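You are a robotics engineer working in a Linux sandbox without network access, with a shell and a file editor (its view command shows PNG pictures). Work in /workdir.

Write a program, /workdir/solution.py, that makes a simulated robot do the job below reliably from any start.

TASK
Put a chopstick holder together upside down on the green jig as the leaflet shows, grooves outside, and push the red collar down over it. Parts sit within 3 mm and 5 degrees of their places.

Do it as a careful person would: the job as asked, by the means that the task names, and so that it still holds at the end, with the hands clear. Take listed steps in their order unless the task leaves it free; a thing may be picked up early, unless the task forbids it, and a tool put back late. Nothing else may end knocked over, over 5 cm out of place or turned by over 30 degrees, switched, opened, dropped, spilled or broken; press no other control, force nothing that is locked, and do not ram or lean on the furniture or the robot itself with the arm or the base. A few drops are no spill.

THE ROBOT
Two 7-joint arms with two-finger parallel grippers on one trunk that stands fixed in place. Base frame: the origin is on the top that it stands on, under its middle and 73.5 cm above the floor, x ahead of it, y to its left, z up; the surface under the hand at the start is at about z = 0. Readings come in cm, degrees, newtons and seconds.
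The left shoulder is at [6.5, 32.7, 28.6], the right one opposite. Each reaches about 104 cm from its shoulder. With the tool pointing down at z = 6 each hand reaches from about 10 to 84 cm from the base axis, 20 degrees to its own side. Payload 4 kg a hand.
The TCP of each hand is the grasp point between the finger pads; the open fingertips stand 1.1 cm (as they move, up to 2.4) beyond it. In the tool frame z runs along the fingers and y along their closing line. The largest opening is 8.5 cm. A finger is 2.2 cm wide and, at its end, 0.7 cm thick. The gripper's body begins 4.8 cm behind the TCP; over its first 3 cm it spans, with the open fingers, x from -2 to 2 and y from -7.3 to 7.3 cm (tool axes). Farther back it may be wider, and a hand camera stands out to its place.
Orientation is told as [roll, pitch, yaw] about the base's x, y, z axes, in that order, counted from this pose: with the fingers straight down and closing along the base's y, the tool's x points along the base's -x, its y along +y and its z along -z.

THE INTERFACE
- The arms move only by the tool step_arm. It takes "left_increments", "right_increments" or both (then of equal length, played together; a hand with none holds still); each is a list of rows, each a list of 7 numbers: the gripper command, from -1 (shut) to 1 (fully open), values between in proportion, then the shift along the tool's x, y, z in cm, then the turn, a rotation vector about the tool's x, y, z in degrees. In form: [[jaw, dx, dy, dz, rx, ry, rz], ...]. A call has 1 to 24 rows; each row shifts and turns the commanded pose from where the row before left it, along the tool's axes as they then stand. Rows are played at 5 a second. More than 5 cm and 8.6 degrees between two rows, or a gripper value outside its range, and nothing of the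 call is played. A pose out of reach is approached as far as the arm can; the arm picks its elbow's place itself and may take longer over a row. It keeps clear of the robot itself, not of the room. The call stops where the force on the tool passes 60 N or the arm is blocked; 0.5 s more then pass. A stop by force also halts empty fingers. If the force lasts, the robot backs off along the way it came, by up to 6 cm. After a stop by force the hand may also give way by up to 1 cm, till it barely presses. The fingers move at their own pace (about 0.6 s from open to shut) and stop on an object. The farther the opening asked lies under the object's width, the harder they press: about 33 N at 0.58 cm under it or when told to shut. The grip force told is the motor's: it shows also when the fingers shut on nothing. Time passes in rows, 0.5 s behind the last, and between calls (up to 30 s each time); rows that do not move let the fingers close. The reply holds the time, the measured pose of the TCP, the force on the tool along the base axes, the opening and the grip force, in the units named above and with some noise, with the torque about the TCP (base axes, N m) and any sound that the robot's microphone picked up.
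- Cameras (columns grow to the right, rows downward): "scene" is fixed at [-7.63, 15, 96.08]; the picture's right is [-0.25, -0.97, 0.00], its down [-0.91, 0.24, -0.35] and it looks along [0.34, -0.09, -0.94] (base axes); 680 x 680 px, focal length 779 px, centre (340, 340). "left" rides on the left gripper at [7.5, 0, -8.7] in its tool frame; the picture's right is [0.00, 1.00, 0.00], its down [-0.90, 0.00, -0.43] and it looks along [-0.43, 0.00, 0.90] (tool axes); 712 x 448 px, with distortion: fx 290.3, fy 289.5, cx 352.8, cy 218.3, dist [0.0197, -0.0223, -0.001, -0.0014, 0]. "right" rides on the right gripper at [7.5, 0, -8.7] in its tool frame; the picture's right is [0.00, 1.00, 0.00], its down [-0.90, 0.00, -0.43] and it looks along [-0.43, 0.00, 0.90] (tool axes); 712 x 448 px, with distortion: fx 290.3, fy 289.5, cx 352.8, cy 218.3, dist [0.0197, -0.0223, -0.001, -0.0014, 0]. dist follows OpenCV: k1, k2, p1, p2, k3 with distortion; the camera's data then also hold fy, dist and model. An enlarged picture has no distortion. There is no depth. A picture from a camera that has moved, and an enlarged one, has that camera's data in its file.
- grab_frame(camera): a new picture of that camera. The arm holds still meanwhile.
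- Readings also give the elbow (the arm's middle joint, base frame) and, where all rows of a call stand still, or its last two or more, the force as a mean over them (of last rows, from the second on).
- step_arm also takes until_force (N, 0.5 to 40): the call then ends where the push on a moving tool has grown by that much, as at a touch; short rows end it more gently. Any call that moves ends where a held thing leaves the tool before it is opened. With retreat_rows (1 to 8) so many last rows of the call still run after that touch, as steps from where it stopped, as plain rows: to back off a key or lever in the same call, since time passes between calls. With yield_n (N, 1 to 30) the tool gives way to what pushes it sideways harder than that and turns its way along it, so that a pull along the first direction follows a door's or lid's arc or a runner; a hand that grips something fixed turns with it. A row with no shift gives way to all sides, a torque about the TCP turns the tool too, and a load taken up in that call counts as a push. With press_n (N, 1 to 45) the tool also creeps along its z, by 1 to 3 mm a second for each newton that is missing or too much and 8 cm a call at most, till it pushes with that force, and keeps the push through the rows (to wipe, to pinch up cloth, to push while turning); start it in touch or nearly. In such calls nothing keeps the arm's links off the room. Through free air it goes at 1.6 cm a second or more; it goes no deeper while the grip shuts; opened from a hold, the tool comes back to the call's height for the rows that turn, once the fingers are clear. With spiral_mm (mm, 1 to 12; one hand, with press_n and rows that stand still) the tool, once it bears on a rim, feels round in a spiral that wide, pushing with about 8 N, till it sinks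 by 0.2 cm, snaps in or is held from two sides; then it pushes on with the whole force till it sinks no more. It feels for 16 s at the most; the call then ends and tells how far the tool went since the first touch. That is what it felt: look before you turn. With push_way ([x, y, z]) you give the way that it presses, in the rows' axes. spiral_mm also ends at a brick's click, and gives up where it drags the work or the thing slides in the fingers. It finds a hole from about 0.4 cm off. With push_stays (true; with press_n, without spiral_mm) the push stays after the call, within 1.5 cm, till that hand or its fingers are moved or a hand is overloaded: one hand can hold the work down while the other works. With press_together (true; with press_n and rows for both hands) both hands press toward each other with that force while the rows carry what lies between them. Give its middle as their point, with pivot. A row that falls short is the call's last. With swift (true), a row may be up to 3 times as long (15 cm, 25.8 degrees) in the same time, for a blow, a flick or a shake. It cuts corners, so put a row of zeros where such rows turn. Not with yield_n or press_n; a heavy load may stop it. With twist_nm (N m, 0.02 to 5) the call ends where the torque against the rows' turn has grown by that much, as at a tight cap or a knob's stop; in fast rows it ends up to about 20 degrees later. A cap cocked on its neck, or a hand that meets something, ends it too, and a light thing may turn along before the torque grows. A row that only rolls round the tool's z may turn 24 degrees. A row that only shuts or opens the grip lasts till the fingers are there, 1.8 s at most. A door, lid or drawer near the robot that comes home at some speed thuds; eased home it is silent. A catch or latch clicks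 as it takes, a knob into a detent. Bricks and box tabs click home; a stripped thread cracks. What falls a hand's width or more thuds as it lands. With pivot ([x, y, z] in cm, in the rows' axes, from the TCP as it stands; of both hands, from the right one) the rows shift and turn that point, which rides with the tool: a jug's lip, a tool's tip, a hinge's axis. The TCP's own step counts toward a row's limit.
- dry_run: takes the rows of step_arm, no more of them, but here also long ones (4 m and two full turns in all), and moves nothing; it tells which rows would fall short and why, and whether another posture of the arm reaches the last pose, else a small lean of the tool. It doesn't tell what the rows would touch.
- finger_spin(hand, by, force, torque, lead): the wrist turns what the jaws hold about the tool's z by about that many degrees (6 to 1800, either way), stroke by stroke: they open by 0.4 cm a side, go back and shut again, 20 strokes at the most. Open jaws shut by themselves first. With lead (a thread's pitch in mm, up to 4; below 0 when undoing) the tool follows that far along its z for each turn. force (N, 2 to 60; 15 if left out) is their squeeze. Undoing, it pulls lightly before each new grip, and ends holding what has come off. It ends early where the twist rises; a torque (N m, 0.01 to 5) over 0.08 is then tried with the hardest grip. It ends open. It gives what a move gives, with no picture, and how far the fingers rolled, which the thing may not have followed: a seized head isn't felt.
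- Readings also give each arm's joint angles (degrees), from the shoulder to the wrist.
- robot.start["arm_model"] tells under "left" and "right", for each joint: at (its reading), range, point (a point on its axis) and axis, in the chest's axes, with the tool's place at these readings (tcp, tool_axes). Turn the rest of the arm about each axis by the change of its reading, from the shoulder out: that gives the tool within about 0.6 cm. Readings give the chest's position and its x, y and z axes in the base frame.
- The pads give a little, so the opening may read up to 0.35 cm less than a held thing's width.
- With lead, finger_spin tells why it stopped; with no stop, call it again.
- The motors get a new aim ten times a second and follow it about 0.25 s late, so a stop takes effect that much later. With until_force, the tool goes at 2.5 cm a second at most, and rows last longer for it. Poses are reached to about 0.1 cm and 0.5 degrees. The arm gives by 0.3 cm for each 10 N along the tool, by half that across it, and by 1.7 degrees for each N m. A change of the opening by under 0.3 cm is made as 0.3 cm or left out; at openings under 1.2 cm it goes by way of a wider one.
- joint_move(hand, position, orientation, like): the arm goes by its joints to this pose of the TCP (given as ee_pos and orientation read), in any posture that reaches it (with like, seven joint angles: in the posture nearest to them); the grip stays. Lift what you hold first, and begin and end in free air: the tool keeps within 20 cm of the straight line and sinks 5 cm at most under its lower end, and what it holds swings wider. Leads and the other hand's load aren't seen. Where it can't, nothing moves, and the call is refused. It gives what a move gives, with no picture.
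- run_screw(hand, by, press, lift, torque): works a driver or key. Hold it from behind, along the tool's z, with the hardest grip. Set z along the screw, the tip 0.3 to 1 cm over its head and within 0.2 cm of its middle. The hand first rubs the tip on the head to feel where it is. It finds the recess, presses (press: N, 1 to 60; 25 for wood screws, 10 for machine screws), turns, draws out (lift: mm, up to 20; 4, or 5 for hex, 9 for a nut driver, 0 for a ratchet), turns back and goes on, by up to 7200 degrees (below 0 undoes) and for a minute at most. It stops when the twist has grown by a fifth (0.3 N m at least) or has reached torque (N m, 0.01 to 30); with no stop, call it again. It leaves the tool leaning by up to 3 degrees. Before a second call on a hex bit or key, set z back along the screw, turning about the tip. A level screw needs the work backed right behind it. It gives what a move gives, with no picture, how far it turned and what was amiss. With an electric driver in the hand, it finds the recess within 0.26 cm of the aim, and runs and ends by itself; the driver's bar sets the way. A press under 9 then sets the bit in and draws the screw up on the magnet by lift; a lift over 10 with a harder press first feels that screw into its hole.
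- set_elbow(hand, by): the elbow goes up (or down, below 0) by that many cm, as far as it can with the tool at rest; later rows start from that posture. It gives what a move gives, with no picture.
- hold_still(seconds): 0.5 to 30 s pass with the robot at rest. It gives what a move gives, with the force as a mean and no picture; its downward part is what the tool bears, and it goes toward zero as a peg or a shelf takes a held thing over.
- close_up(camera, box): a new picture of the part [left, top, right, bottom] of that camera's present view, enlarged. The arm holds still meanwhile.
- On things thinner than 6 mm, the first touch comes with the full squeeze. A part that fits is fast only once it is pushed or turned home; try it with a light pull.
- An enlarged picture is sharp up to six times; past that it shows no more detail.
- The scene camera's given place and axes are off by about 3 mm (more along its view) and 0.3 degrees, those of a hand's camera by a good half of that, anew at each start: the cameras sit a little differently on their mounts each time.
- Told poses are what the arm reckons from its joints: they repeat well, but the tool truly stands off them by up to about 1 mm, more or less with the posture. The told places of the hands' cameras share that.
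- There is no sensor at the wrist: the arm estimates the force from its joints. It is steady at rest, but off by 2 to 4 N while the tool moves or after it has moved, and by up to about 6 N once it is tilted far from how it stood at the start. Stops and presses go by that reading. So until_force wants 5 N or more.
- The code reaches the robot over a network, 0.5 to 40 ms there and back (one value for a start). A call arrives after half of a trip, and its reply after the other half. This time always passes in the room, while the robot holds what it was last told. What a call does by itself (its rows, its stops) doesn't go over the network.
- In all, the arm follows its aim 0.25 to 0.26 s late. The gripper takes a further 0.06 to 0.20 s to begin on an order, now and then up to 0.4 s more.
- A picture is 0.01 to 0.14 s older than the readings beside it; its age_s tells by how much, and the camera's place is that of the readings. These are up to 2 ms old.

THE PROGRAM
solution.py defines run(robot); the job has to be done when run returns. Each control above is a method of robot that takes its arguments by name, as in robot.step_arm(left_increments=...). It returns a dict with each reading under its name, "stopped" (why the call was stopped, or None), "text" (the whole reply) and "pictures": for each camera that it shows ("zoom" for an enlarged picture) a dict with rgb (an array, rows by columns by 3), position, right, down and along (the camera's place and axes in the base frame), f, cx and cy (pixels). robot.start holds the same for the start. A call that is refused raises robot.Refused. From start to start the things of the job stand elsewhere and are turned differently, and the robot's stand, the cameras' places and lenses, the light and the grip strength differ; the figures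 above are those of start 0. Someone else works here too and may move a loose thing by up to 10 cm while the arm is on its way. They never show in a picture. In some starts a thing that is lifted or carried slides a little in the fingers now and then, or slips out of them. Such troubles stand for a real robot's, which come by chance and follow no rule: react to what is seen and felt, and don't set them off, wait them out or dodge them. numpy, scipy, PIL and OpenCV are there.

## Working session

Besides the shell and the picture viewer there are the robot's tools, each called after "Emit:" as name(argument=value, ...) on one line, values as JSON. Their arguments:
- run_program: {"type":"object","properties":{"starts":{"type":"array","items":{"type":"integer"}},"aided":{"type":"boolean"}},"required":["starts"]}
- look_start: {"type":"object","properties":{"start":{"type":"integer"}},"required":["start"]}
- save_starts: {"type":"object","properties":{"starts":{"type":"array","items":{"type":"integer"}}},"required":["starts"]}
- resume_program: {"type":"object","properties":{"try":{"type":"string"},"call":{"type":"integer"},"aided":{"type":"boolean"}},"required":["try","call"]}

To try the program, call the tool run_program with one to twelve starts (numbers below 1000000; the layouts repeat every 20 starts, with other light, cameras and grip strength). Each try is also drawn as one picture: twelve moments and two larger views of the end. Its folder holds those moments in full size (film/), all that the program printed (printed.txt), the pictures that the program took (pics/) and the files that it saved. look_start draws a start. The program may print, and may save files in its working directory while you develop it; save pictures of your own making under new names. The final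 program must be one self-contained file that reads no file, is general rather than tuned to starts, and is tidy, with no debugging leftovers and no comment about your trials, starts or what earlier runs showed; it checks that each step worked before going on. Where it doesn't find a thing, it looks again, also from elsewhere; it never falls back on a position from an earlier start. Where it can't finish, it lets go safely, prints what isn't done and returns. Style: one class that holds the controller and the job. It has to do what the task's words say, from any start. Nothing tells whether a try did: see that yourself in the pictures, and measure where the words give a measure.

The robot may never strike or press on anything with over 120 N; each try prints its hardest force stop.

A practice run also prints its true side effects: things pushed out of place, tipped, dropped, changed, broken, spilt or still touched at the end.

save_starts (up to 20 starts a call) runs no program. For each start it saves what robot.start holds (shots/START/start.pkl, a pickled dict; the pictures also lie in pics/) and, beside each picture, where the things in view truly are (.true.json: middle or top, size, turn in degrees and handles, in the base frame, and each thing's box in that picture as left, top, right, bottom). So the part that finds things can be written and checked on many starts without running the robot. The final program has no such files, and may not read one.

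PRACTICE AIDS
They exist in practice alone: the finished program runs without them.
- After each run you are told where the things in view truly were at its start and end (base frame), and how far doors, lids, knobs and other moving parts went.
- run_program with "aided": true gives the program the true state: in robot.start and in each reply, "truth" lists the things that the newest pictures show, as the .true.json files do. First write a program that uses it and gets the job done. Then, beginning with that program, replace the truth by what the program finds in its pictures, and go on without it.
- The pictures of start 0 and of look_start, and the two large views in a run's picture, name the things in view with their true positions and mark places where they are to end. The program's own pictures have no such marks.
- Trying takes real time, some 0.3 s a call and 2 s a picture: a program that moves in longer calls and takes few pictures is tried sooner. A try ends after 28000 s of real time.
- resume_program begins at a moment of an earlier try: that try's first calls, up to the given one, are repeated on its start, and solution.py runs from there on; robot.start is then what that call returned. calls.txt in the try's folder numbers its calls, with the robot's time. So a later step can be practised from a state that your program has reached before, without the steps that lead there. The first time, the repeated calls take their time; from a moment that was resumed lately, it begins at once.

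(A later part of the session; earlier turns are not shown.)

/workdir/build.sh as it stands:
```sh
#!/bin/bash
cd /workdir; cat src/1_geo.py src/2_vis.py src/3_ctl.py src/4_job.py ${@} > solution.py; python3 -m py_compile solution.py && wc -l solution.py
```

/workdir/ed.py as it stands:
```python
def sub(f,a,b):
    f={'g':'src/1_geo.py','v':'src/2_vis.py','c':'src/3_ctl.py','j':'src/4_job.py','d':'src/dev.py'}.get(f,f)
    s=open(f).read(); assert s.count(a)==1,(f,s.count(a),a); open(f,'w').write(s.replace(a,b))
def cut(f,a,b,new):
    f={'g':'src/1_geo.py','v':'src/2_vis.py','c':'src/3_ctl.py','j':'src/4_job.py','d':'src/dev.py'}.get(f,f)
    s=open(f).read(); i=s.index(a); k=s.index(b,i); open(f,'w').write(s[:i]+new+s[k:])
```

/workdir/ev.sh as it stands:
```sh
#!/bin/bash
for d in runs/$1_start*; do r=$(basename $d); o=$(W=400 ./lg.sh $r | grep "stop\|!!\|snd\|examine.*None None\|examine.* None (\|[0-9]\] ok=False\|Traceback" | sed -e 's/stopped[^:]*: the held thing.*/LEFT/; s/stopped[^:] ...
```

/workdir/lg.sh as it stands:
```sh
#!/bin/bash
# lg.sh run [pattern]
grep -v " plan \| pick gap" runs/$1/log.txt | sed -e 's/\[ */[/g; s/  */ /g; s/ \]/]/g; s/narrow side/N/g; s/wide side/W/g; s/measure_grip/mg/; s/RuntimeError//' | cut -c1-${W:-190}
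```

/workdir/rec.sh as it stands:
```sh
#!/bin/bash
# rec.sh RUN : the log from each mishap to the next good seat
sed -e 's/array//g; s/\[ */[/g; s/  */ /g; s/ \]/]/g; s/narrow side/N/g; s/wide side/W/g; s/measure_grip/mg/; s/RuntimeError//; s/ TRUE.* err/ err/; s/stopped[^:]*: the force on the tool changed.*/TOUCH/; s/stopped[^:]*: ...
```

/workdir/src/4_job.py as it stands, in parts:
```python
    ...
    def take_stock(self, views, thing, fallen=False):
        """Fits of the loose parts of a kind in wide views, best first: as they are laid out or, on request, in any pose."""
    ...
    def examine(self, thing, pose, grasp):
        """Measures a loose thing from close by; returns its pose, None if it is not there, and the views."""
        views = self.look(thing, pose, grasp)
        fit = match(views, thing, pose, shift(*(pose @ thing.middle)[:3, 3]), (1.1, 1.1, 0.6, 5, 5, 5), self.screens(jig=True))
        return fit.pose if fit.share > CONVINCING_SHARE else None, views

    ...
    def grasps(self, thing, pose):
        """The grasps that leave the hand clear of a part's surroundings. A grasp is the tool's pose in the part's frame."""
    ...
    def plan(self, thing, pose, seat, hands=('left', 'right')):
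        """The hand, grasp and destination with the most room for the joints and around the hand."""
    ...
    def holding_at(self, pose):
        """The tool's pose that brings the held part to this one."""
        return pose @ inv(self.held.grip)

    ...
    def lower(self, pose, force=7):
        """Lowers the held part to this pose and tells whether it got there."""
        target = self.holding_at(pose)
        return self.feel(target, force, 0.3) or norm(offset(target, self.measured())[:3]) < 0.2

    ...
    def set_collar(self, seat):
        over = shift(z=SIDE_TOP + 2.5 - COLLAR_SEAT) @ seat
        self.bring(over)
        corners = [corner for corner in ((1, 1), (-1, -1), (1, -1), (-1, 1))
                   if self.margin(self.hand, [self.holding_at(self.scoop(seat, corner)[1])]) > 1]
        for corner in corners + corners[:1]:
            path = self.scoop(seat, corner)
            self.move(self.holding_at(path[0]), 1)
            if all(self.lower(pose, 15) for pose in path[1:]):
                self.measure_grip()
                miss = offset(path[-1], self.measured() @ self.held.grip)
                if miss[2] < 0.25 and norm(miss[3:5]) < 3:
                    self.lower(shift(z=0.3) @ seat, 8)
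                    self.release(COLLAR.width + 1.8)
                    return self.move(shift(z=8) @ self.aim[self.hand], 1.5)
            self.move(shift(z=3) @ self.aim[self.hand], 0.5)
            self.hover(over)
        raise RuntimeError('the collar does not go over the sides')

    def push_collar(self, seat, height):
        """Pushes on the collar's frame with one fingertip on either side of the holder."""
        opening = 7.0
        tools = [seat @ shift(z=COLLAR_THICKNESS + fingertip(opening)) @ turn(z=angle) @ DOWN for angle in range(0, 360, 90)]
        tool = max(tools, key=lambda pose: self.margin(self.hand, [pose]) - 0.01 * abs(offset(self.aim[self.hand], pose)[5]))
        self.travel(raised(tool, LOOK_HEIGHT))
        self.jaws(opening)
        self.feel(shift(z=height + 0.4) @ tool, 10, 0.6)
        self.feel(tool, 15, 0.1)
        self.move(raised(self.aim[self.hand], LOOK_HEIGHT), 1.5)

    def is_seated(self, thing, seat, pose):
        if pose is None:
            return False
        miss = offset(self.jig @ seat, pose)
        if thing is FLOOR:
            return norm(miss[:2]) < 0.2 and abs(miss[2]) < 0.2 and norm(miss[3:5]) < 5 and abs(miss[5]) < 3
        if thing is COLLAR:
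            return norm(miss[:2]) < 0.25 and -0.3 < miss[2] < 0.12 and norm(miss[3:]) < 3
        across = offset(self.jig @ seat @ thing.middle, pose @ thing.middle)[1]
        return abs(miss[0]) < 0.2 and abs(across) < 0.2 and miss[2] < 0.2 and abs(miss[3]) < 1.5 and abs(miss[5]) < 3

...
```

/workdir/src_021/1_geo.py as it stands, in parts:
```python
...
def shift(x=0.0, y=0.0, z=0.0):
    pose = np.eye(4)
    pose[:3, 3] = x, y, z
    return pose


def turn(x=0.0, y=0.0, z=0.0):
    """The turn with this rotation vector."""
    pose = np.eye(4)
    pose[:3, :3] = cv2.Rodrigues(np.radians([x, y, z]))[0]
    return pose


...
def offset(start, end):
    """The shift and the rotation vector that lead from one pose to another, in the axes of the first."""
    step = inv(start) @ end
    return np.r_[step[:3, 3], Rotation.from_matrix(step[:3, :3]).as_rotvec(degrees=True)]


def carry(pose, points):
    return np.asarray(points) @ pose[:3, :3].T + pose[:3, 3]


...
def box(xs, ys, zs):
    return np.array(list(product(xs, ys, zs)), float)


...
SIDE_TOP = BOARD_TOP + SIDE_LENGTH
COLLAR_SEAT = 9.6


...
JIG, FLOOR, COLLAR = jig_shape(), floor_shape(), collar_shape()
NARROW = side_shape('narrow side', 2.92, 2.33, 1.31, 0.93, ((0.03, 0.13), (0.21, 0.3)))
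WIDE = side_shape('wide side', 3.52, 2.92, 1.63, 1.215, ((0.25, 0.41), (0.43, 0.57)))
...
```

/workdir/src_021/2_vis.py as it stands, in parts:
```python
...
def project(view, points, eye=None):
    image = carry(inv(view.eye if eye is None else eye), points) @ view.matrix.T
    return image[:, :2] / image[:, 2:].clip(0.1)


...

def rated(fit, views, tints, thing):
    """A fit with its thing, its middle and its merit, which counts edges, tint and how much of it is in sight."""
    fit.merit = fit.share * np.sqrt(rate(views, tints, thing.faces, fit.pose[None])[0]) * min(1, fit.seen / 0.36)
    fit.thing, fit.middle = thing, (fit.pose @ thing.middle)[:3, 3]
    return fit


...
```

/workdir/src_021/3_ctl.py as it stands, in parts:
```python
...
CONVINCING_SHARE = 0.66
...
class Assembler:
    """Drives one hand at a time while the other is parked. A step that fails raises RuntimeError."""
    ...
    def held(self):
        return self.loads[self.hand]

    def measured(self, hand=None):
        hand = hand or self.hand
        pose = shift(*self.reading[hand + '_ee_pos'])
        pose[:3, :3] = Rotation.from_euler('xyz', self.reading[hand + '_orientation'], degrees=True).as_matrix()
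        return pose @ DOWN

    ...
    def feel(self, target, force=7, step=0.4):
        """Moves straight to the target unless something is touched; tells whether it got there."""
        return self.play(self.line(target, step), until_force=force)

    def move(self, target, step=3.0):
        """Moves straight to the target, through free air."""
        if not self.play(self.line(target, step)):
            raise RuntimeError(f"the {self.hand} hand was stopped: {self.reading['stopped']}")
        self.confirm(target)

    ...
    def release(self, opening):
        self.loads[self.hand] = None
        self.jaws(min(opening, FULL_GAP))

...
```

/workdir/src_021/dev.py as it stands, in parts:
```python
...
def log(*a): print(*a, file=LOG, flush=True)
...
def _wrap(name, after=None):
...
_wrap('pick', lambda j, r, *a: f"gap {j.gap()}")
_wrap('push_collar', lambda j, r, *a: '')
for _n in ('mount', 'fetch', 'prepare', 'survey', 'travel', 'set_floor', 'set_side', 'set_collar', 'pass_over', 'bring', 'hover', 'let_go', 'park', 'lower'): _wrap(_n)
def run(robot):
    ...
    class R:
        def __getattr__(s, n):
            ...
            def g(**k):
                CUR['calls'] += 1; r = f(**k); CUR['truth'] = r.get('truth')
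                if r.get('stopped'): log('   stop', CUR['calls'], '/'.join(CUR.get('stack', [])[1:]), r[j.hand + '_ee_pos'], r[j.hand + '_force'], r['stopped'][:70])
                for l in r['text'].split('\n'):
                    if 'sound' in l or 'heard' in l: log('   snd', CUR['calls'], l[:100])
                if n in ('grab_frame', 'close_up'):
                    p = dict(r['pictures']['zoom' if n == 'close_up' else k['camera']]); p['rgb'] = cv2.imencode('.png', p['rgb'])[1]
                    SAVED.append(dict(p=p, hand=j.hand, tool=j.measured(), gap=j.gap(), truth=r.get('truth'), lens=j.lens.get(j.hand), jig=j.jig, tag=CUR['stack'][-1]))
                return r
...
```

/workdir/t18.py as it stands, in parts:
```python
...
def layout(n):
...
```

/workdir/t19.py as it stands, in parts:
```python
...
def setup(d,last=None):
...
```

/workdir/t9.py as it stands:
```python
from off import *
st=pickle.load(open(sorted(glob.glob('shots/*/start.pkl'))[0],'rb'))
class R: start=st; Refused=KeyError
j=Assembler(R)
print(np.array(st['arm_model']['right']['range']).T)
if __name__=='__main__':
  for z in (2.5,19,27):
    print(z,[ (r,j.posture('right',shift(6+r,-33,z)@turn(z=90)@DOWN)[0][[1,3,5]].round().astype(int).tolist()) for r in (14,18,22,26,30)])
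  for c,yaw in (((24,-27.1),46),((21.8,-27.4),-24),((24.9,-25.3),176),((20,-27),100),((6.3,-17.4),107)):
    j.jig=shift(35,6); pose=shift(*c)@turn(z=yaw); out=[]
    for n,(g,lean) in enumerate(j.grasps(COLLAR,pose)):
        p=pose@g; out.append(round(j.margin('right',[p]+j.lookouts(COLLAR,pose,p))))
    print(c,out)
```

```bash
cd /workdir && W=170 ./lg.sh 021_start60 | tail -14; echo; W=150 ./rec.sh 021_start66 | head -14; for s in 62 68 72 74 65 66 69; do echo $s; grep "push_collar\|inspect collar" runs/021_start$s/log.txt | sed -e 's/\[ */[/g; s/  */ /g; s/ \]/]/g' | cut -c1-150; done
```

```text
160 308s v29-31 r inspect N 0.98 [-0.01 0.03 -0.08 -0.04 -0.18 0.05] ok=True TRUE [-0.03 -2.93 7.7] y0.0 t3 err [0.07 0.03 -0.09]
168 327s v31-33 r examine W 0.93 [-0.32 -0.09 -0.19 -0.27 1.37 0.28] at [4.12 -16.89 7.22] TRUE [3.97 -17.03 7.1] y-90.0 t0 err [-0.02 0.08 -0.08]
 grooves (0.01, 0.09)
181 353s v33-34 r mg 0.97 moved 0.14 total [-0.11 0.06 0.02 -0.11 0.33 -0.05] TRUE [-3.93 -0.03 11.6] y-90.0 t3 err [0.02 -0.05 -0.07]
195 367s v34-36 r inspect W 0.97 [-0.08 0.03 -0.08 0.09 2.58 -0.2] ok=True TRUE [-3.23 -0.03 7.7] y-90.0 t1 err [0.11 0.01 -0.08]
203 384s v36-38 r examine W 0.93 [-0.05 0.16 -0.26 0.27 0.36 0.5] at [4.04 16.89 7.3] TRUE [3.97 16.97 7.1] y-90.0 t0 err [0.06 0.05 -0.06]
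 grooves (0.01, 0.09)
214 407s v38-39 r mg 0.95 moved 0.07 total [0. 0.03 0.02 -0.09 0.16 -0.07] TRUE [3.87 0.07 11.6] y90.0 t3 err [0.09 -0.05 -0.1]
228 421s v39-41 r inspect W 0.93 [0.1 -0.03 -0.14 -0.02 -0.62 -0.16] ok=True TRUE [2.97 -0.03 7.7] y90.0 t3 err [-0. 0.01 -0.15]
237 435s v41-43 l examine collar 1.0 [-0.2 -0.04 -0.19 0.47 -0.11 -0.07] at [-23.31 -13.92 0.9] TRUE [-23.55 -14. 0.8] y19.0 t0 err [0.07 -0.03 -0.09]
248 456s v43-44 l mg 1.0 moved 0.14 total [0.11 -0.06 -0. -0.01 0.21 0.22] TRUE [0.05 -0.1 16.9] y90.0 t0 err [0.04 -0.06 -0.04]
257 466s v44-45 l mg 1.0 moved 0.05 total [0.1 -0.08 -0. 0.02 0.21 0.11] TRUE [-0.05 -0. 13.7] y90.0 t0 err [0.06 -0.08 -0.11]
266 477s v45-47 l inspect collar 1.0 [-0.01 -0.01 0.06 -0.15 -1.18 0.05] ok=True TRUE [-0.05 0.1 10.6] y90.0 t1 err [0.07 -0.11 -0.14]
cpu 45 pics 47

 stop 248 pick [30.83, -25.95, 3.88] [-2.4, 0.3, 1.0] TOUCH
 !! 248 474.1 mount/pick ('the fingers met something on their way to the collar')
251 479s v44-44 l plan ('collar', 'right', 0) 10.2 
260 494s v44-46 r examine collar 0.17 None at [-10.13 -31.18 0.76] 
288 552s v54-54 l take_stock collar [-9 -37 1]0.92
288 552s v54-54 l plan ('collar', 'right', 12) 4.3 
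296 580s v54-56 r examine collar 1.0 [-0.08 0.09 -0.06 0.15 0.05 0.1] at [-8.85 -37.03 0.77] err [-0. -0.06 -0.1]
296 580s v56-56 r plan ('collar', 'right', 12) 5.2 
307 604s v56-57 r mg 0.99 moved 0.16 total [-0.04 0. -0.14 -0.08 -0.25 -0.14] err [0.02 -0.04 0.01]
316 614s v57-58 r mg 0.96 moved 0.05 total [-0.06 0.04 -0.11 -0.11 -0.27 -0.15] err [0.02 -0.12 -0.09]
325 626s v58-60 r inspect collar 1.0 [-0.01 -0.04 -0.11 -0.27 0.11 -0.01] ok=True err [0.04 -0.12 -0.01]
62
286 502s v47-49 r inspect collar 0.98 [-0.02 0.01 -0.16 -0.35 -0.08 -0.08] ok=True TRUE [-0.07 -0.04 10.3] y90.0 t0 err [0.04 0.02 -0.06]
68
288 497s v48-50 l inspect collar 0.99 [-0.03 -0. -0.09 -0.56 -0.38 0.] ok=True TRUE [-0.03 0.01 10.4] y90.0 t0 err [0.04 -0.04 -0.09]
72
273 497s v45-47 r inspect collar 1.0 [0. -0.01 -0.15 -0.46 -0.15 -0.03] ok=True TRUE [-0.08 0.03 10.4] y-90.0 t0 err [0.09 -0.04 -0.15]
74
270 523s v47-49 l inspect collar 0.99 [0.02 -0.01 -0.16 -0.5 0.16 0.01] ok=True TRUE [0.09 -0.01 10.3] y90.0 t0 err [-0.09 0.05 -0.06]
65
312 545s v53-55 l inspect collar 1.0 [-0.04 0. -0.18 -0.68 -0.3 -0.15] ok=True TRUE [0.02 -0.01 10.3] y90.0 t0 err [-0.04 -0.02 -0.08]
66
325 626s v58-60 r inspect collar 1.0 [-0.01 -0.04 -0.11 -0.27 0.11 -0.01] ok=True TRUE [-0.02 0.12 10.3] y-90.0 t0 err [0.04 -0.12 -0.01]
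69
302 531s v51-53 r inspect collar 1.0 [-0.01 0.01 -0.13 -0.13 -0.15 -0.19] ok=True TRUE [-0.04 0.01 10.3] y-90.0 t0 err [0.03 -0.01 -0.03]
```

View /workdir/runs/021_start60/film.png

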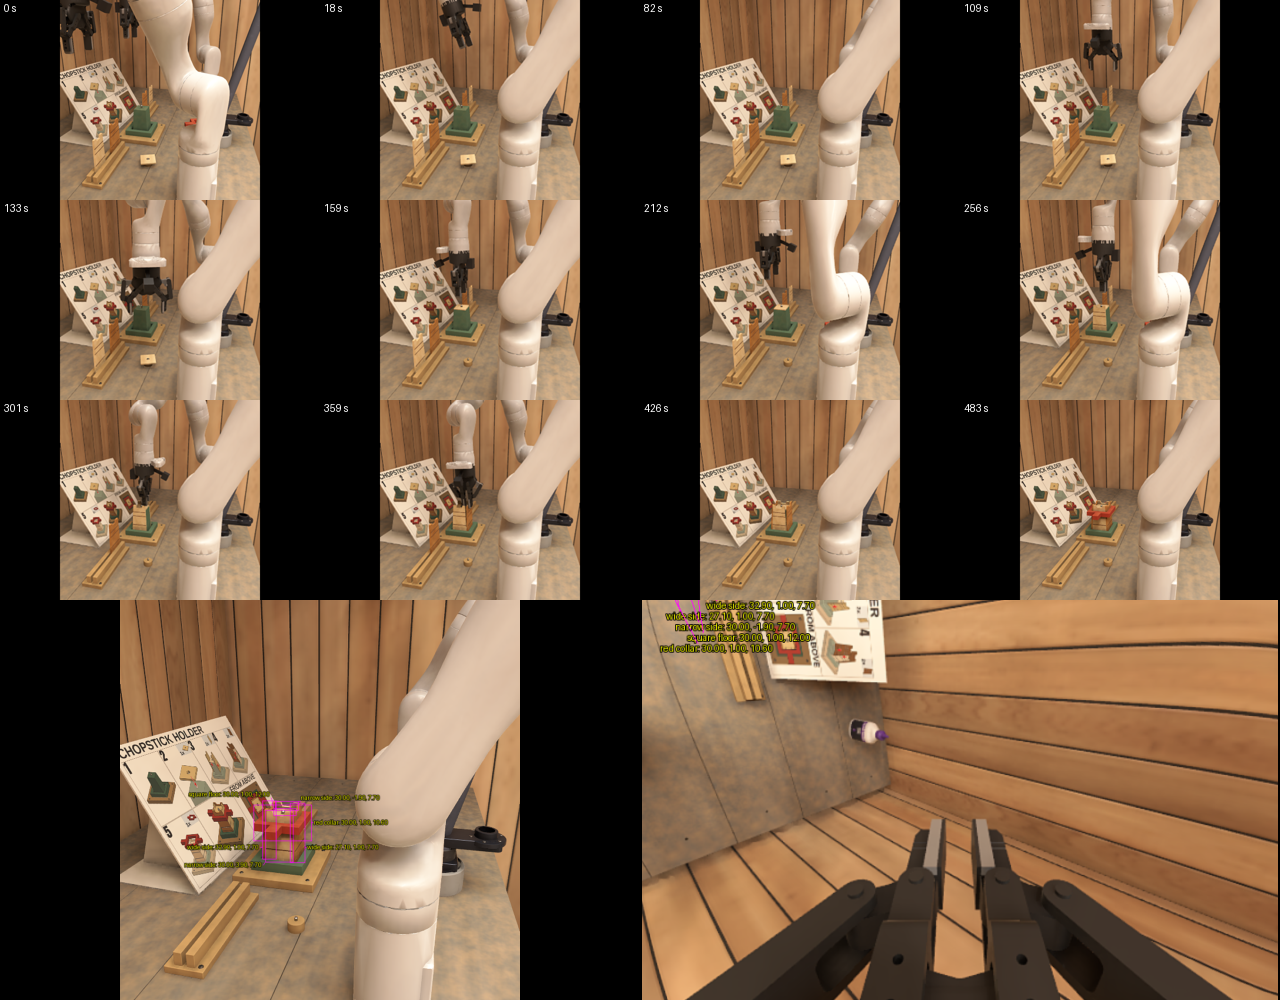

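```bash
cd /workdir; cat leaf.py | head -60; cat runs/021_start60/printed.txt | tail -12 | cut -c1-300
```

```text
import numpy as np
from scipy.optimize import least_squares
fix=[((8,8,1.8),(835,1308)),((-8,8,1.8),(13,912)),((8,-8,1.8),(1473,855)),((-8,8,0),(3,1015)),((8,-8,0),(1469,966)),
((5.18,5.18,3.8),(806,1038)),((-5.18,5.18,3.8),(272,786)),((5.18,-5.18,3.8),(1218,745)),((5.18,5.18,1.8),(799,1158)),((-5.18,5.18,1.8),(262,901)),((5.18,-5.18,1.8),(1213,866)),
((2.92,2.93,13.6),(818,341)),((-2.92,2.93,13.6),(523,208)),((2.92,-2.93,13.6),(1043,179)),((-2.92,-2.93,13.6),(747,47))]
col=[((4.48,4.48,.8),(829,552)),((-4.48,4.48,.8),(371,343)),((4.48,-4.48,.8),(1181,301)),((4.48,4.48,-.8),(823,646)),((-4.48,4.48,-.8),(362,433)),((4.48,-4.48,-.8),(1176,396)),
((7.78,1.1,.8),(1133,536)),((7.78,-1.1,.8),(1219,474)),((-7.78,1.1,.8),(337,173)),((-7.78,-1.1,.8),(421,112)),((7.78,1.1,-.8),(1128,630)),((7.78,-1.1,-.8),(1213,570)),((-7.78,1.1,-.8),(328,263)),((3.03,3.03,.8),(811,476)),((-3.03,3.03,.8),(503,333))]
def res(x):
    M=np.r_[x[:11],1].reshape(3,4)
    P=np.array([(*p,1) for p,_ in fix]+[(p[0],p[1],p[2]+x[11],1) for p,_ in col]);q=P@M.T
    return (q[:,:2]/q[:,2:]-np.array([u for _,u in fix+col])).ravel()
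r=least_squares(res,[50,-40,0,740,24,28,-58,1000,0,0,0,10.5],x_scale='jac');print(r.x[11],np.abs(r.fun).max(),r.fun.std())
The holder is put together and the collar is pushed down.
[]
```

```bash
cd /workdir && python3 - <<'E'
from ed import *
sub('g',"COLLAR_SEAT = 9.6\n","COLLAR_SEAT = 9.65\n")
sub('j',"""                    self.lower(shift(z=0.3) @ seat, 8)
                    self.release(COLLAR.width + 1.8)
                    return self.move(shift(z=8) @ self.aim[self.hand], 1.5)
""","""                    if self.lower(shift(z=0.6) @ seat, 8):
                        self.feel(self.holding_at(seat), 8, 0.1)
                    height = offset(seat, self.measured() @ self.held.grip)[2]
                    self.release(COLLAR.width + 1.8)
                    self.move(shift(z=8) @ self.aim[self.hand], 1.5)
                    return self.push_collar(seat, height)
""")
sub('j',"        self.feel(tool, 15, 0.1)\n","        self.feel(shift(z=-0.1) @ tool, 15, 0.1)\n")
sub('j',"-0.3 < miss[2] < 0.12 and","-0.35 < miss[2] < 0.12 and")
sub('d',"_wrap('push_collar', lambda j, r, *a: '')","""_pc = Assembler.push_collar
def _pc2(j, seat, h):
    T = j.robot.grab_frame(camera='scene').get('truth') or []
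    log('before push', round(h, 2), [(t['centre'], t['tilt']) for t in T if 'collar' in t['name']]); return _pc(j, seat, h)
Assembler.push_collar = _pc2
_wrap('push_collar', lambda j, r, *a: '')""")
sub('d',"if n in ('grab_frame', 'close_up'):","if n in ('grab_frame', 'close_up') and k['camera'] != 'scene':")
E
./build.sh src/dev.py && python3 -c "import solution"
```

```text
1289 solution.py
```

Emit:
run_program(starts=[61,63,64,67,70,71], aided=true)

```text
start 61: the program ran to its end; ended at 667 s after 340 calls; force stops 0; side effects: none; picture: runs/022_start61/film.png
truly, at the start (base frame, cm): wide side middle [39.0, 13.0, 7.1], turned -90.0 degrees; narrow side middle [39.0, 23.5, 7.1], turned -90.0 degrees; wide side middle [39.0, -21.0, 7.1], turned -90.0 degrees; narrow side middle [39.0, -31.5, 7.1], turned -90.0 degrees; square floor middle [27.0, 15.0, 1.9], turned -70.0 degrees; red collar middle [16.6, -14.1, 0.8], turned -38.0 degrees; leaflet middle [59.0, -11.7, 13.3], turned -86.0 degrees
truly, at the end (base frame, cm): wide side middle [37.9, -4.0, 7.7], turned 90.0 degrees; narrow side middle [35.0, -1.1, 7.7], turned 180.0 degrees; wide side middle [32.0, -4.0, 7.7], turned -90.0 degrees; narrow side middle [35.0, -6.9, 7.7], turned 0.0 degrees; square floor middle [35.0, -4.0, 12.0], turned -90.0 degrees; red collar middle [35.0, -4.0, 10.4], turned -90.0 degrees
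The holder is put together and the collar is pushed down.
['fingers met something on their way']

start 63: the program ran to its end; ended at 537 s after 278 calls; force stops 0; side effects: none; picture: runs/022_start63/film.png
truly, at the start (base frame, cm): wide side middle [34.0, 18.0, 7.1], turned -90.0 degrees; narrow side middle [34.0, 28.5, 7.1], turned -90.0 degrees; wide side middle [34.0, -16.0, 7.1], turned -90.0 degrees; narrow side middle [34.0, -26.5, 7.1], turned -90.0 degrees; square floor middle [22.0, 20.0, 1.9], turned -70.0 degrees; red collar middle [18.8, -16.9, 0.8], turned -16.0 degrees; leaflet middle [52.9, -10.3, 13.3], turned -89.0 degrees; g clamp middle [59.0, 48.0, 1.3], turned -70.0 degrees
truly, at the end (base frame, cm): wide side middle [32.9, 1.0, 7.7], turned 90.0 degrees; narrow side middle [30.0, 3.9, 7.7], turned -180.0 degrees; wide side middle [27.1, 1.0, 7.7], turned -90.0 degrees; narrow side middle [30.0, -1.9, 7.7], turned 0.0 degrees; square floor middle [30.0, 1.0, 12.0], turned -90.0 degrees; red collar middle [30.0, 1.0, 10.4], turned -90.0 degrees
The holder is put together and the collar is pushed down.
[]

start 64: the program ran to its end; ended at 699 s after 355 calls; force stops 0; side effects: none; picture: runs/022_start64/film.png
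truly, at the start (base frame, cm): wide side middle [39.0, 28.0, 7.1], turned -90.0 degrees; narrow side middle [39.0, 38.5, 7.1], turned -90.0 degrees; wide side middle [39.0, -6.0, 7.1], turned -90.0 degrees; narrow side middle [39.0, -16.5, 7.1], turned -90.0 degrees; square floor middle [27.0, 30.0, 1.9], turned -70.0 degrees; red collar middle [25.0, -20.8, 0.8], turned -81.0 degrees; leaflet middle [61.3, 12.8, 13.3], turned -87.0 degrees; g clamp middle [64.0, 58.0, 1.3], turned -70.0 degrees
truly, at the end (base frame, cm): wide side middle [37.9, 11.0, 7.7], turned 90.0 degrees; narrow side middle [35.0, 13.9, 7.7], turned 180.0 degrees; wide side middle [32.1, 11.0, 7.7], turned -90.0 degrees; narrow side middle [35.0, 8.1, 7.7], turned 0.0 degrees; square floor middle [35.0, 11.0, 12.0], turned -90.0 degrees; red collar middle [35.0, 11.0, 10.4], turned 90.0 degrees
The holder is put together and the collar is pushed down.
['no hand can get at collar']

start 67: the program ran to its end; ended at 543 s after 281 calls; force stops 0; side effects: none; picture: runs/022_start67/film.png
truly, at the start (base frame, cm): wide side middle [39.0, 18.0, 7.1], turned -90.0 degrees; narrow side middle [39.0, 28.5, 7.1], turned -90.0 degrees; wide side middle [39.0, -16.0, 7.1], turned -90.0 degrees; narrow side middle [39.0, -26.5, 7.1], turned -90.0 degrees; square floor middle [27.0, 20.0, 1.9], turned -70.0 degrees; red collar middle [19.2, -16.7, 0.8], turned 73.0 degrees; leaflet middle [60.5, 3.7, 13.3], turned -79.0 degrees
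truly, at the end (base frame, cm): wide side middle [37.9, 1.0, 7.7], turned 90.0 degrees; narrow side middle [35.0, 3.9, 7.7], turned 180.0 degrees; wide side middle [32.1, 1.0, 7.7], turned -90.0 degrees; narrow side middle [35.0, -1.9, 7.7], turned 0.0 degrees; square floor middle [35.0, 1.0, 12.0], turned -180.0 degrees; red collar middle [35.0, 1.0, 10.4], turned 90.0 degrees
The holder is put together and the collar is pushed down.
[]

start 70: the program ran to its end; ended at 518 s after 275 calls; force stops 0; side effects: none; picture: runs/022_start70/film.png
truly, at the start (base frame, cm): wide side middle [39.0, 33.0, 7.1], turned -90.0 degrees; narrow side middle [39.0, 43.5, 7.1], turned -90.0 degrees; wide side middle [39.0, -1.0, 7.1], turned -90.0 degrees; narrow side middle [39.0, -11.5, 7.1], turned -90.0 degrees; square floor middle [27.0, 35.0, 1.9], turned -70.0 degrees; red collar middle [21.4, -7.8, 0.8], turned 118.0 degrees; leaflet middle [56.8, 25.8, 13.3], turned -94.0 degrees; g clamp middle [64.0, 63.0, 1.3], turned -70.0 degrees
truly, at the end (base frame, cm): wide side middle [37.9, 16.0, 7.7], turned 90.0 degrees; narrow side middle [35.0, 18.9, 7.7], turned -180.0 degrees; wide side middle [32.1, 16.0, 7.7], turned -90.0 degrees; narrow side middle [35.0, 13.1, 7.7], turned 0.0 degrees; square floor middle [35.0, 16.0, 12.0], turned 180.0 degrees; red collar middle [35.0, 16.0, 10.4], turned 90.0 degrees
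The holder is put together and the collar is pushed down.
[]

start 71: the program ran to its end; ended at 573 s after 311 calls; force stops 0; side effects: none; picture: runs/022_start71/film.png
truly, at the start (base frame, cm): wide side middle [39.0, 13.0, 7.1], turned -90.0 degrees; narrow side middle [39.0, 23.5, 7.1], turned -90.0 degrees; wide side middle [39.0, -21.0, 7.1], turned -90.0 degrees; narrow side middle [39.0, -31.5, 7.1], turned -90.0 degrees; square floor middle [27.0, 15.0, 1.9], turned -70.0 degrees; red collar middle [12.1, -18.0, 0.8], turned -126.0 degrees; leaflet middle [59.1, -5.8, 13.3], turned -87.0 degrees
truly, at the end (base frame, cm): wide side middle [37.9, -4.0, 7.7], turned 90.0 degrees; narrow side middle [35.0, -1.1, 7.7], turned -180.0 degrees; wide side middle [32.1, -4.0, 7.7], turned -90.0 degrees; narrow side middle [35.0, -6.9, 7.7], turned 0.0 degrees; square floor middle [35.0, -4.0, 12.0], turned 180.0 degrees; red collar middle [35.0, -4.0, 10.4], turned -90.0 degrees
The holder is put together and the collar is pushed down.
[]
```

```bash
cd /workdir && for s in 61 63 64 67 70 71; do grep "before push\|inspect collar" runs/022_start$s/log.txt | sed -e 's/\[ */[/g; s/  */ /g; s/ \]/]/g; s/TRUE.*err/err/' | cut -c1-150 | tr '\n' ' '; echo; done; W=150 ./rec.sh 022_start61 | head -9;  W=150 ./lg.sh 022_start64 | tail -18; ./ev.sh 022
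```

```text
before push 0.03 [([35.0, -4.0, 10.4], 0)] 338 653s v59-61 l inspect collar 1.0 [0. 0.01 -0.13 -0.17 -0.04 0.02] ok=True err [-0.11 -0.02 -0.08] 
before push 0.08 [([30.0, 1.0, 10.4], 0)] 276 523s v46-48 l inspect collar 0.99 [0.03 0.01 -0.12 -0.15 0.04 0.03] ok=True err [0.08 -0.06 -0.07] 
before push 0.1 [([35.0, 11.0, 10.4], 0)] 353 685s v66-68 l inspect collar 1.0 [-0.01 -0.02 -0.14 -0.06 0.27 -0.2] ok=True err [0. -0.06 -0.09] 
before push 0.05 [([35.0, 1.0, 10.4], 0)] 279 538s v47-49 l inspect collar 1.0 [-0.02 0.01 -0.12 -0.51 -0.07 0.04] ok=True err [-0.17 -0.08 -0.07] 
before push 0.01 [([35.0, 16.0, 10.4], 0)] 273 512s v45-47 l inspect collar 1.0 [0.02 0.01 -0.15 -0.06 0.04 0.13] ok=True err [0.04 -0.03 -0.1] 
before push 0.09 [([35.0, -4.0, 10.4], 0)] 309 567s v49-51 l inspect collar 1.0 [-0.01 0.01 -0.14 -0.23 -0.18 -0.05] ok=True err [0.04 -0.03 -0.09] 
 stop 256 pick [11.36, -10.12, 3.75] [0.6, 0.5, 2.0] TOUCH
 !! 256 477.8 mount/pick ('the fingers met something on their way to the collar')
259 483s v45-45 l plan ('collar', 'left', 7) 15.5 
266 498s v45-47 l examine collar 0.15 None at [-18.42 -10.07 0.74] 
294 561s v55-55 r take_stock collar [-17 -4 1]0.86
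294 561s v55-55 r plan ('collar', 'left', 7) 14.6 
302 588s v55-57 l examine collar 1.0 [-0.02 -0.05 0.04 0.03 0.15 -0.21] at [-16.98 -4.18 0.7] err [-0.05 0.03 -0.06]
302 588s v57-57 l plan ('collar', 'left', 7) 15.6 
313 622s v57-58 l mg 1.0 moved 0.10 total [-0.05 -0.08 0.03 -0.07 0.04 0.16] err [-0.1 -0.04 -0.05]
186 356s v35-36 l mg 0.91 moved 0.12 total [-0.08 0.05 -0.06 0.33 0.07 0.11] TRUE [-3.99 -0.03 11.7] y-90.0 t3 err [0.05 -0.01 -0.1]
200 371s v36-38 l inspect W 0.88 [-0.07 0.02 0.31 -5.35 0.59 0.06] ok=False TRUE [-2.89 -0.43 8.] y-90.0 t6 err [-0.02 -0.13 -0.03]
217 391s v38-40 l inspect W 0.77 [0.06 -0.07 -0.13 -0.07 -0.32 -0.03] ok=True TRUE [-2.99 0.17 7.7] y-90.0 t3 err [0.02 -0.09 -0.14]
225 408s v40-42 l examine W 0.89 [-0.25 -0.09 -0.02 0.71 -0.44 1.] at [4.34 17.16 7.09] TRUE [4.01 17.07 7.1] y-90.0 t0 err [0.04 -0.08 -0.03]
 grooves (0.02, 0.1)
238 440s v42-43 l mg 0.99 moved 0.96 total [0.14 0.04 0.9 0.25 0.43 0.17] TRUE [4.01 -0.13 10.7] y90.0 t3 err [-0.02 -0.05 -0.09]
241 443s v43-44 l mg 0.96 moved 0.06 total [0.12 0.02 0.94 0.07 0.6 -0.09] TRUE [3.91 -0.03 11.6] y90.0 t3 err [-0.02 -0.01 -0.08]
255 459s v44-46 l inspect W 0.96 [0.03 0.06 -0.05 0.21 -0.19 0.2] ok=True TRUE [3.01 0.07 7.7] y90.0 t3 err [-0.08 -0.02 -0.05]
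 !! 255 458.6 mount/fetch/plan ('no hand can get at the collar')
283 516s v54-54 r take_stock collar 
310 600s v62-62 l take_stock collar [-10 -32 1]0.88
317 627s v62-64 l examine collar 1.0 [-0.02 -0.06 -0.04 0.57 0.25 -0.18] at [-9.96 -31.79 0.83] TRUE [-9.99 -31.73 0.8] y-81.0 t0 err [-0.04 -0.06 -0.
328 653s v64-65 l mg 0.99 moved 0.10 total [-0.05 -0.03 0.03 -0.1 -0.22 0.07] TRUE [0.01 -0.03 16.9] y90.0 t0 err [-0.04 -0.01 -0.03]
337 664s v65-66 l mg 0.99 moved 0.06 total [-0.06 0.02 0.04 -0.12 -0.15 0.] TRUE [0.01 -0.03 13.7] y90.0 t0 err [0.04 0.01 -0.03]
before push 0.1 [([35.0, 11.0, 10.4], 0)]
347 681s v66-66 l push_collar 
353 685s v66-68 l inspect collar 1.0 [-0.01 -0.02 -0.14 -0.06 0.27 -0.2] ok=True TRUE [0.01 0.07 10.4] y90.0 t0 err [0. -0.06 -0.09]
cpu 115 pics 68
== 61
193 376s v34-36 r inspect W 0.95 [-0.07 -0.02 0.32 -5.35 0.46 0.39] ok=False
 stop 256 pick [11.36, -10.12, 3.75] [0.6, 0.5, 2.0] TOUCH
 !! 256 477.8 mount/pick ('the fingers met something on their way to the collar')
== 64
200 371s v36-38 l inspect W 0.88 [-0.07 0.02 0.31 -5.35 0.59 0.06] ok=False
 !! 255 458.6 mount/fetch/plan ('no hand can get at the collar')
== 71
197 405s v34-36 r inspect W 0.95 [-0. 0.02 0.24 -5.3 -0.09 0.38] ok=False
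247 480s v41-43 r inspect W 0.97 [0. 0.05 0.25 5.58 -0.11 -0.09] ok=False
```

```bash
cd /workdir && ./lg.sh 022_start64 | head -4; ./ev.sh 021; cat > t31.py <<'E'
from t18 import *
parts=layout(4); j.loose=[]; j.mounted=[Record(thing=t,rest=s) for t,p,s in parts[:-1]]; j.hand='left'
seat=parts[-1][2]
for d in ((0,0,0),(0.3,0,0),(-0.3,0,0),(0,0.4,0),(0,-0.4,0),(0,0,3),(0,0,-3)):
  for z in (0,-0.15,-0.3):
    pose=shift(25+d[0],-20.8+d[1],z)@turn(z=-81+d[2]); G=list(j.grasps(COLLAR,pose))
    try: r=j.plan(COLLAR,pose,seat); r=(r.key,round(r.merit))
    except RuntimeError: r='FAIL'
    print(d,z,len(G),r)
E
python3 t31.py
```

```text
28 67s v8-8 l take_stock floor [-8 19 2]0.56 [3 -14 2]0.40 [3 -31 2]0.33 [3 29 2]0.33
28 67s v8-8 l take_stock N [4 28 7]0.47 [4 -28 7]0.47
28 67s v8-8 l take_stock W [4 17 7]0.53 [4 -17 7]0.48
28 67s v8-8 l take_stock collar [-10 -32 0]0.84
== 62
231 424s v39-41 l inspect W 0.94 [0.07 -0.13 0.27 -5.63 -0.31 0.19] ok=False
== 65
129 260s v25-27 l inspect N 0.95 [0.02 -0.63 -0.11 0.12 2.68 0.18] ok=False
 stop 201 set_side/bring [33.97, -15.25, 16.22] [-1.1, -0.8, -1.7] LEFT
== 66
 stop 248 pick [30.83, -25.95, 3.88] [-2.4, 0.3, 1.0] TOUCH
 !! 248 474.1 mount/pick ('the fingers met something on their way to the collar')
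== 68
 stop 216 set_side/lower [38.02, 5.26, 15.52] [-1.1, 1.4, -0.4] TOUCH
234 422s v40-42 l inspect W 0.95 [-0. -0.08 0.27 -5.64 -0.24 0.07] ok=False
== 69
205 391s v36-38 r inspect W 0.96 [-0.03 0. 0.23 -5.44 0.02 -0.02] ok=False
[[-175. -126. -175.    2. -175. -117. -175.]
 [ 175.  126.  175.  145.  175.  117.  175.]]
(0, 0, 0) 0 14 (('collar', 'left', 7), 17)
(0, 0, 0) -0.15 14 (('collar', 'left', 7), 17)
(0, 0, 0) -0.3 2 (('collar', 'left', 5), 6)
(0.3, 0, 0) 0 14 (('collar', 'left', 7), 17)
(0.3, 0, 0) -0.15 14 (('collar', 'left', 7), 17)
(0.3, 0, 0) -0.3 2 (('collar', 'left', 5), 6)
(-0.3, 0, 0) 0 14 (('collar', 'left', 7), 17)
(-0.3, 0, 0) -0.15 14 (('collar', 'left', 7), 17)
(-0.3, 0, 0) -0.3 2 (('collar', 'left', 5), 5)
(0, 0.4, 0) 0 14 (('collar', 'left', 7), 17)
(0, 0.4, 0) -0.15 14 (('collar', 'left', 7), 17)
(0, 0.4, 0) -0.3 2 (('collar', 'left', 5), 6)
(0, -0.4, 0) 0 14 (('collar', 'left', 7), 17)
(0, -0.4, 0) -0.15 14 (('collar', 'left', 7), 17)
(0, -0.4, 0) -0.3 2 (('collar', 'left', 5), 5)
(0, 0, 3) 0 14 (('collar', 'left', 7), 17)
(0, 0, 3) -0.15 14 (('collar', 'left', 7), 17)
(0, 0, 3) -0.3 0 FAIL
(0, 0, -3) 0 14 (('collar', 'left', 7), 17)
(0, 0, -3) -0.15 14 (('collar', 'left', 7), 17)
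(0, 0, -3) -0.3 0 FAIL
```

```bash
cd /workdir && python3 - <<'E'
from ed import *
sub('v',"""def rated(fit, views, tints, thing):
    \"\"\"A fit with its thing, its middle and its merit, which counts edges, tint and how much of it is in sight.\"\"\"
""","""def grounded(thing, pose):
    \"\"\"The pose, lifted as far as the thing would reach into the table.\"\"\"
    return shift(z=max(0.0, -carry(pose, thing.edges.points)[:, 2].min())) @ pose


def rated(fit, views, tints, thing):
    \"\"\"A fit with its thing, its middle and its merit, which counts edges, tint and how much of it is in sight.\"\"\"
""")
sub('v',"""    fit.thing, fit.middle = thing, (fit.pose @ thing.middle)[:3, 3]
""","""    fit.thing, fit.pose = thing, grounded(thing, fit.pose)
    fit.middle = (fit.pose @ thing.middle)[:3, 3]
""")
sub('j',"return fit.pose if fit.share > CONVINCING_SHARE else None, views","return grounded(thing, fit.pose) if fit.share > CONVINCING_SHARE else None, views")
E
cat > t32.py <<'E'
from t19 import *
from t9 import j
out=[]
for d in sys.argv[2:]:
    views,T,J,scr=setup(d)
    for th in NARROW,WIDE:
        C=[t for t in T if t['name']==th.name]
        todo=[t for t in C if not (abs(t['centre'][0]-J[0,3]-4)<.3 and abs(t['centre'][2]-7.1)<.15) and norm(t['centre'][:2]-J[:2,3])>3.5]
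        for t in todo:
            keep=[v.interest.copy() for v in views]
            for o in C:
                if o is not t:
                    k=np.array(o['centre'])+(box((-.6,.6),(-3.5,3.5),(-6,6)) if o['tilt']<20 else box((-4.5,4.5),(-4.5,4.5),(-1,2)))
                    for v in views: cv2.fillConvexPoly(v.interest,cv2.convexHull(np.int32(project(v,k))),0)
            j.jig=J; j.mounted=[]; j.stands=[Record(solid=s) for s in scr[len(JIG.solids):]]; F=j.take_stock(views,th,fallen=True)
            for v,k in zip(views,keep): v.interest=k
            e=[norm(f.middle-t['centre']) for f in F]
            k=int(np.argmin(e)) if F else -1
            print(d,th.name[0],(t['centre']-J[:3,3]).round(1),t['tilt'],'rank',k,[(round(float(a),1),round(float(f.merit),2)) for a,f in zip(e,F)][:4],flush=True)
            if F and e[k]<1.2: out.append((d,th.name,J,shift(*(t['centre']-F[k].middle))@F[k].pose,t))
pickle.dump(out,open(f'v/fallen{sys.argv[1]}.pkl','wb'))
E
(OMP_NUM_THREADS=1 python3 t32.py 0 $(cd runs; ls -d 018_* 020_start0) > v/s0.txt 2>&1 & OMP_NUM_THREADS=1 python3 t32.py 1 $(cd runs; ls -d 019_* 020_start1) > v/s1.txt 2>&1; wait); cat v/s0.txt v/s1.txt | grep -v 175. | sed 's/_start/ /'
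```

```text
018 0 n [  4.1 -37.2   3.3] 100 rank 1 [(22.0, 0.63), (0.5, 0.61), (58.8, 0.6), (55.1, 0.54)]
018 0 w [ 4.2 10.5  5.8] 79 rank 0 [(0.4, 0.65), (3.1, 0.4), (8.4, 0.37)]
018 0 w [ -0.9 -15.8   3.2] 93 rank 0 [(0.1, 0.61), (41.9, 0.34)]
018 1 w [-9.4 11.1  0.3] 90 rank 0 [(0.0, 0.86)]
018 1 w [10.4 -8.7  1.3] 91 rank 0 [(0.1, 0.8), (3.2, 0.37), (5.9, 0.33)]
018 10 w [ 2.1 16.8  8.7] 19 rank 0 [(0.2, 0.79), (4.4, 0.35), (19.6, 0.3)]
018 10 w [ 11.9 -17.6   0.9] 96 rank 0 [(0.1, 0.83), (4.3, 0.33), (7.2, 0.31), (19.9, 0.3)]
Traceback (most recent call last):
ValueError: not enough values to unpack (expected 2, got 0)

During handling of the above exception, another exception occurred:

Traceback (most recent call last):
  File "/workdir/t32.py", line 5, in <module>
    views,T,J,scr=setup(d)
                  ~~~~~^^^
  File "/workdir/t19.py", line 13, in setup
    scr=placed(JIG.solids,J)+[solid(carry(J@shift(4,y),b)) for y in (17,-17,27.5,-27.5) for b in RACK]
        ~~~~~~^^^^^^^^^^^^^^
  File "main", line 81, in placed
numpy.linalg.LinAlgError: 0-dimensional array given. Array must be at least two-dimensional
019 11 n [ 9.  -2.2  2.6] 112 rank 0 [(0.1, 0.68), (23.3, 0.52), (28.8, 0.45), (18.4, 0.44)]
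019 11 n [ 1.  -4.6  7.3] 23 rank 0 [(0.1, 0.7), (23.0, 0.52), (15.6, 0.51), (31.0, 0.45)]
019 11 w [ -2.6 -21.5   0.3] 90 rank 0 [(0.2, 0.88)]
019 13 n [10.9 -3.3  0.3] 90 rank 0 [(0.2, 0.67), (25.7, 0.44), (28.1, 0.33)]
019 14 n [ 3.  27.5  8.7] 12 rank 0 [(0.1, 0.81), (5.5, 0.42), (48.7, 0.36), (29.3, 0.36)]
019 14 n [ -7.2 -14.7   4.2] 93 rank 0 [(0.3, 0.6), (13.6, 0.42), (32.9, 0.36), (18.9, 0.36)]
019 14 w [10.4 -2.5  1.3] 91 rank 0 [(0.2, 0.83), (4.5, 0.4)]
019 15 n [ 5.6 27.4  8.8] 17 rank 0 [(0.2, 0.74), (5.5, 0.42), (17.2, 0.31)]
019 15 n [ 24.3 -47.3   2.6] 93 rank 0 [(0.4, 0.56), (27.7, 0.47), (77.9, 0.41), (52.3, 0.36)]
019 15 w [  8.8 -16.9   6.4] 59 rank 0 [(0.2, 0.89), (3.7, 0.38)]
019 18 n [  4.1 -37.3   3.3] 100 rank 0 [(0.2, 0.73), (22.6, 0.31)]
019 18 w [ -5.  -20.4   0.3] 90 rank 0 [(0.2, 0.82), (4.4, 0.31)]
019 2 n [ 3.  27.5  8.7] 10 rank 0 [(0.1, 0.82), (55.4, 0.47), (5.4, 0.46), (17.0, 0.38)]
019 2 n [ 12.2 -19.6   0.9] 94 rank 0 [(0.1, 0.82), (9.8, 0.46), (41.9, 0.38), (4.0, 0.34)]
019 8 n [-9.7  9.9  1.2] 91 rank 0 [(0.1, 0.63), (36.4, 0.54), (40.9, 0.5), (23.1, 0.42)]
019 8 w [ 6.  -6.2  3.6] 70 rank 0 [(0.1, 0.72), (3.1, 0.41)]
019 9 n [-2.7 15.3  0.3] 90 rank 0 [(0.1, 0.79), (7.4, 0.35), (4.5, 0.32), (8.9, 0.31)]
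019 9 n [ 10.9 -27.6   2. ] 107 rank 0 [(0.2, 0.79), (47.5, 0.35), (52.0, 0.31)]
019 9 w [  4.  -13.4   4.7] 90 rank 0 [(0.3, 0.72), (4.6, 0.6), (3.7, 0.52), (3.1, 0.46)]
020 1 n [ 10.3 -11.9   1.8] 92 rank 0 [(0.1, 0.81), (37.1, 0.56), (30.9, 0.54), (34.2, 0.35)]
```

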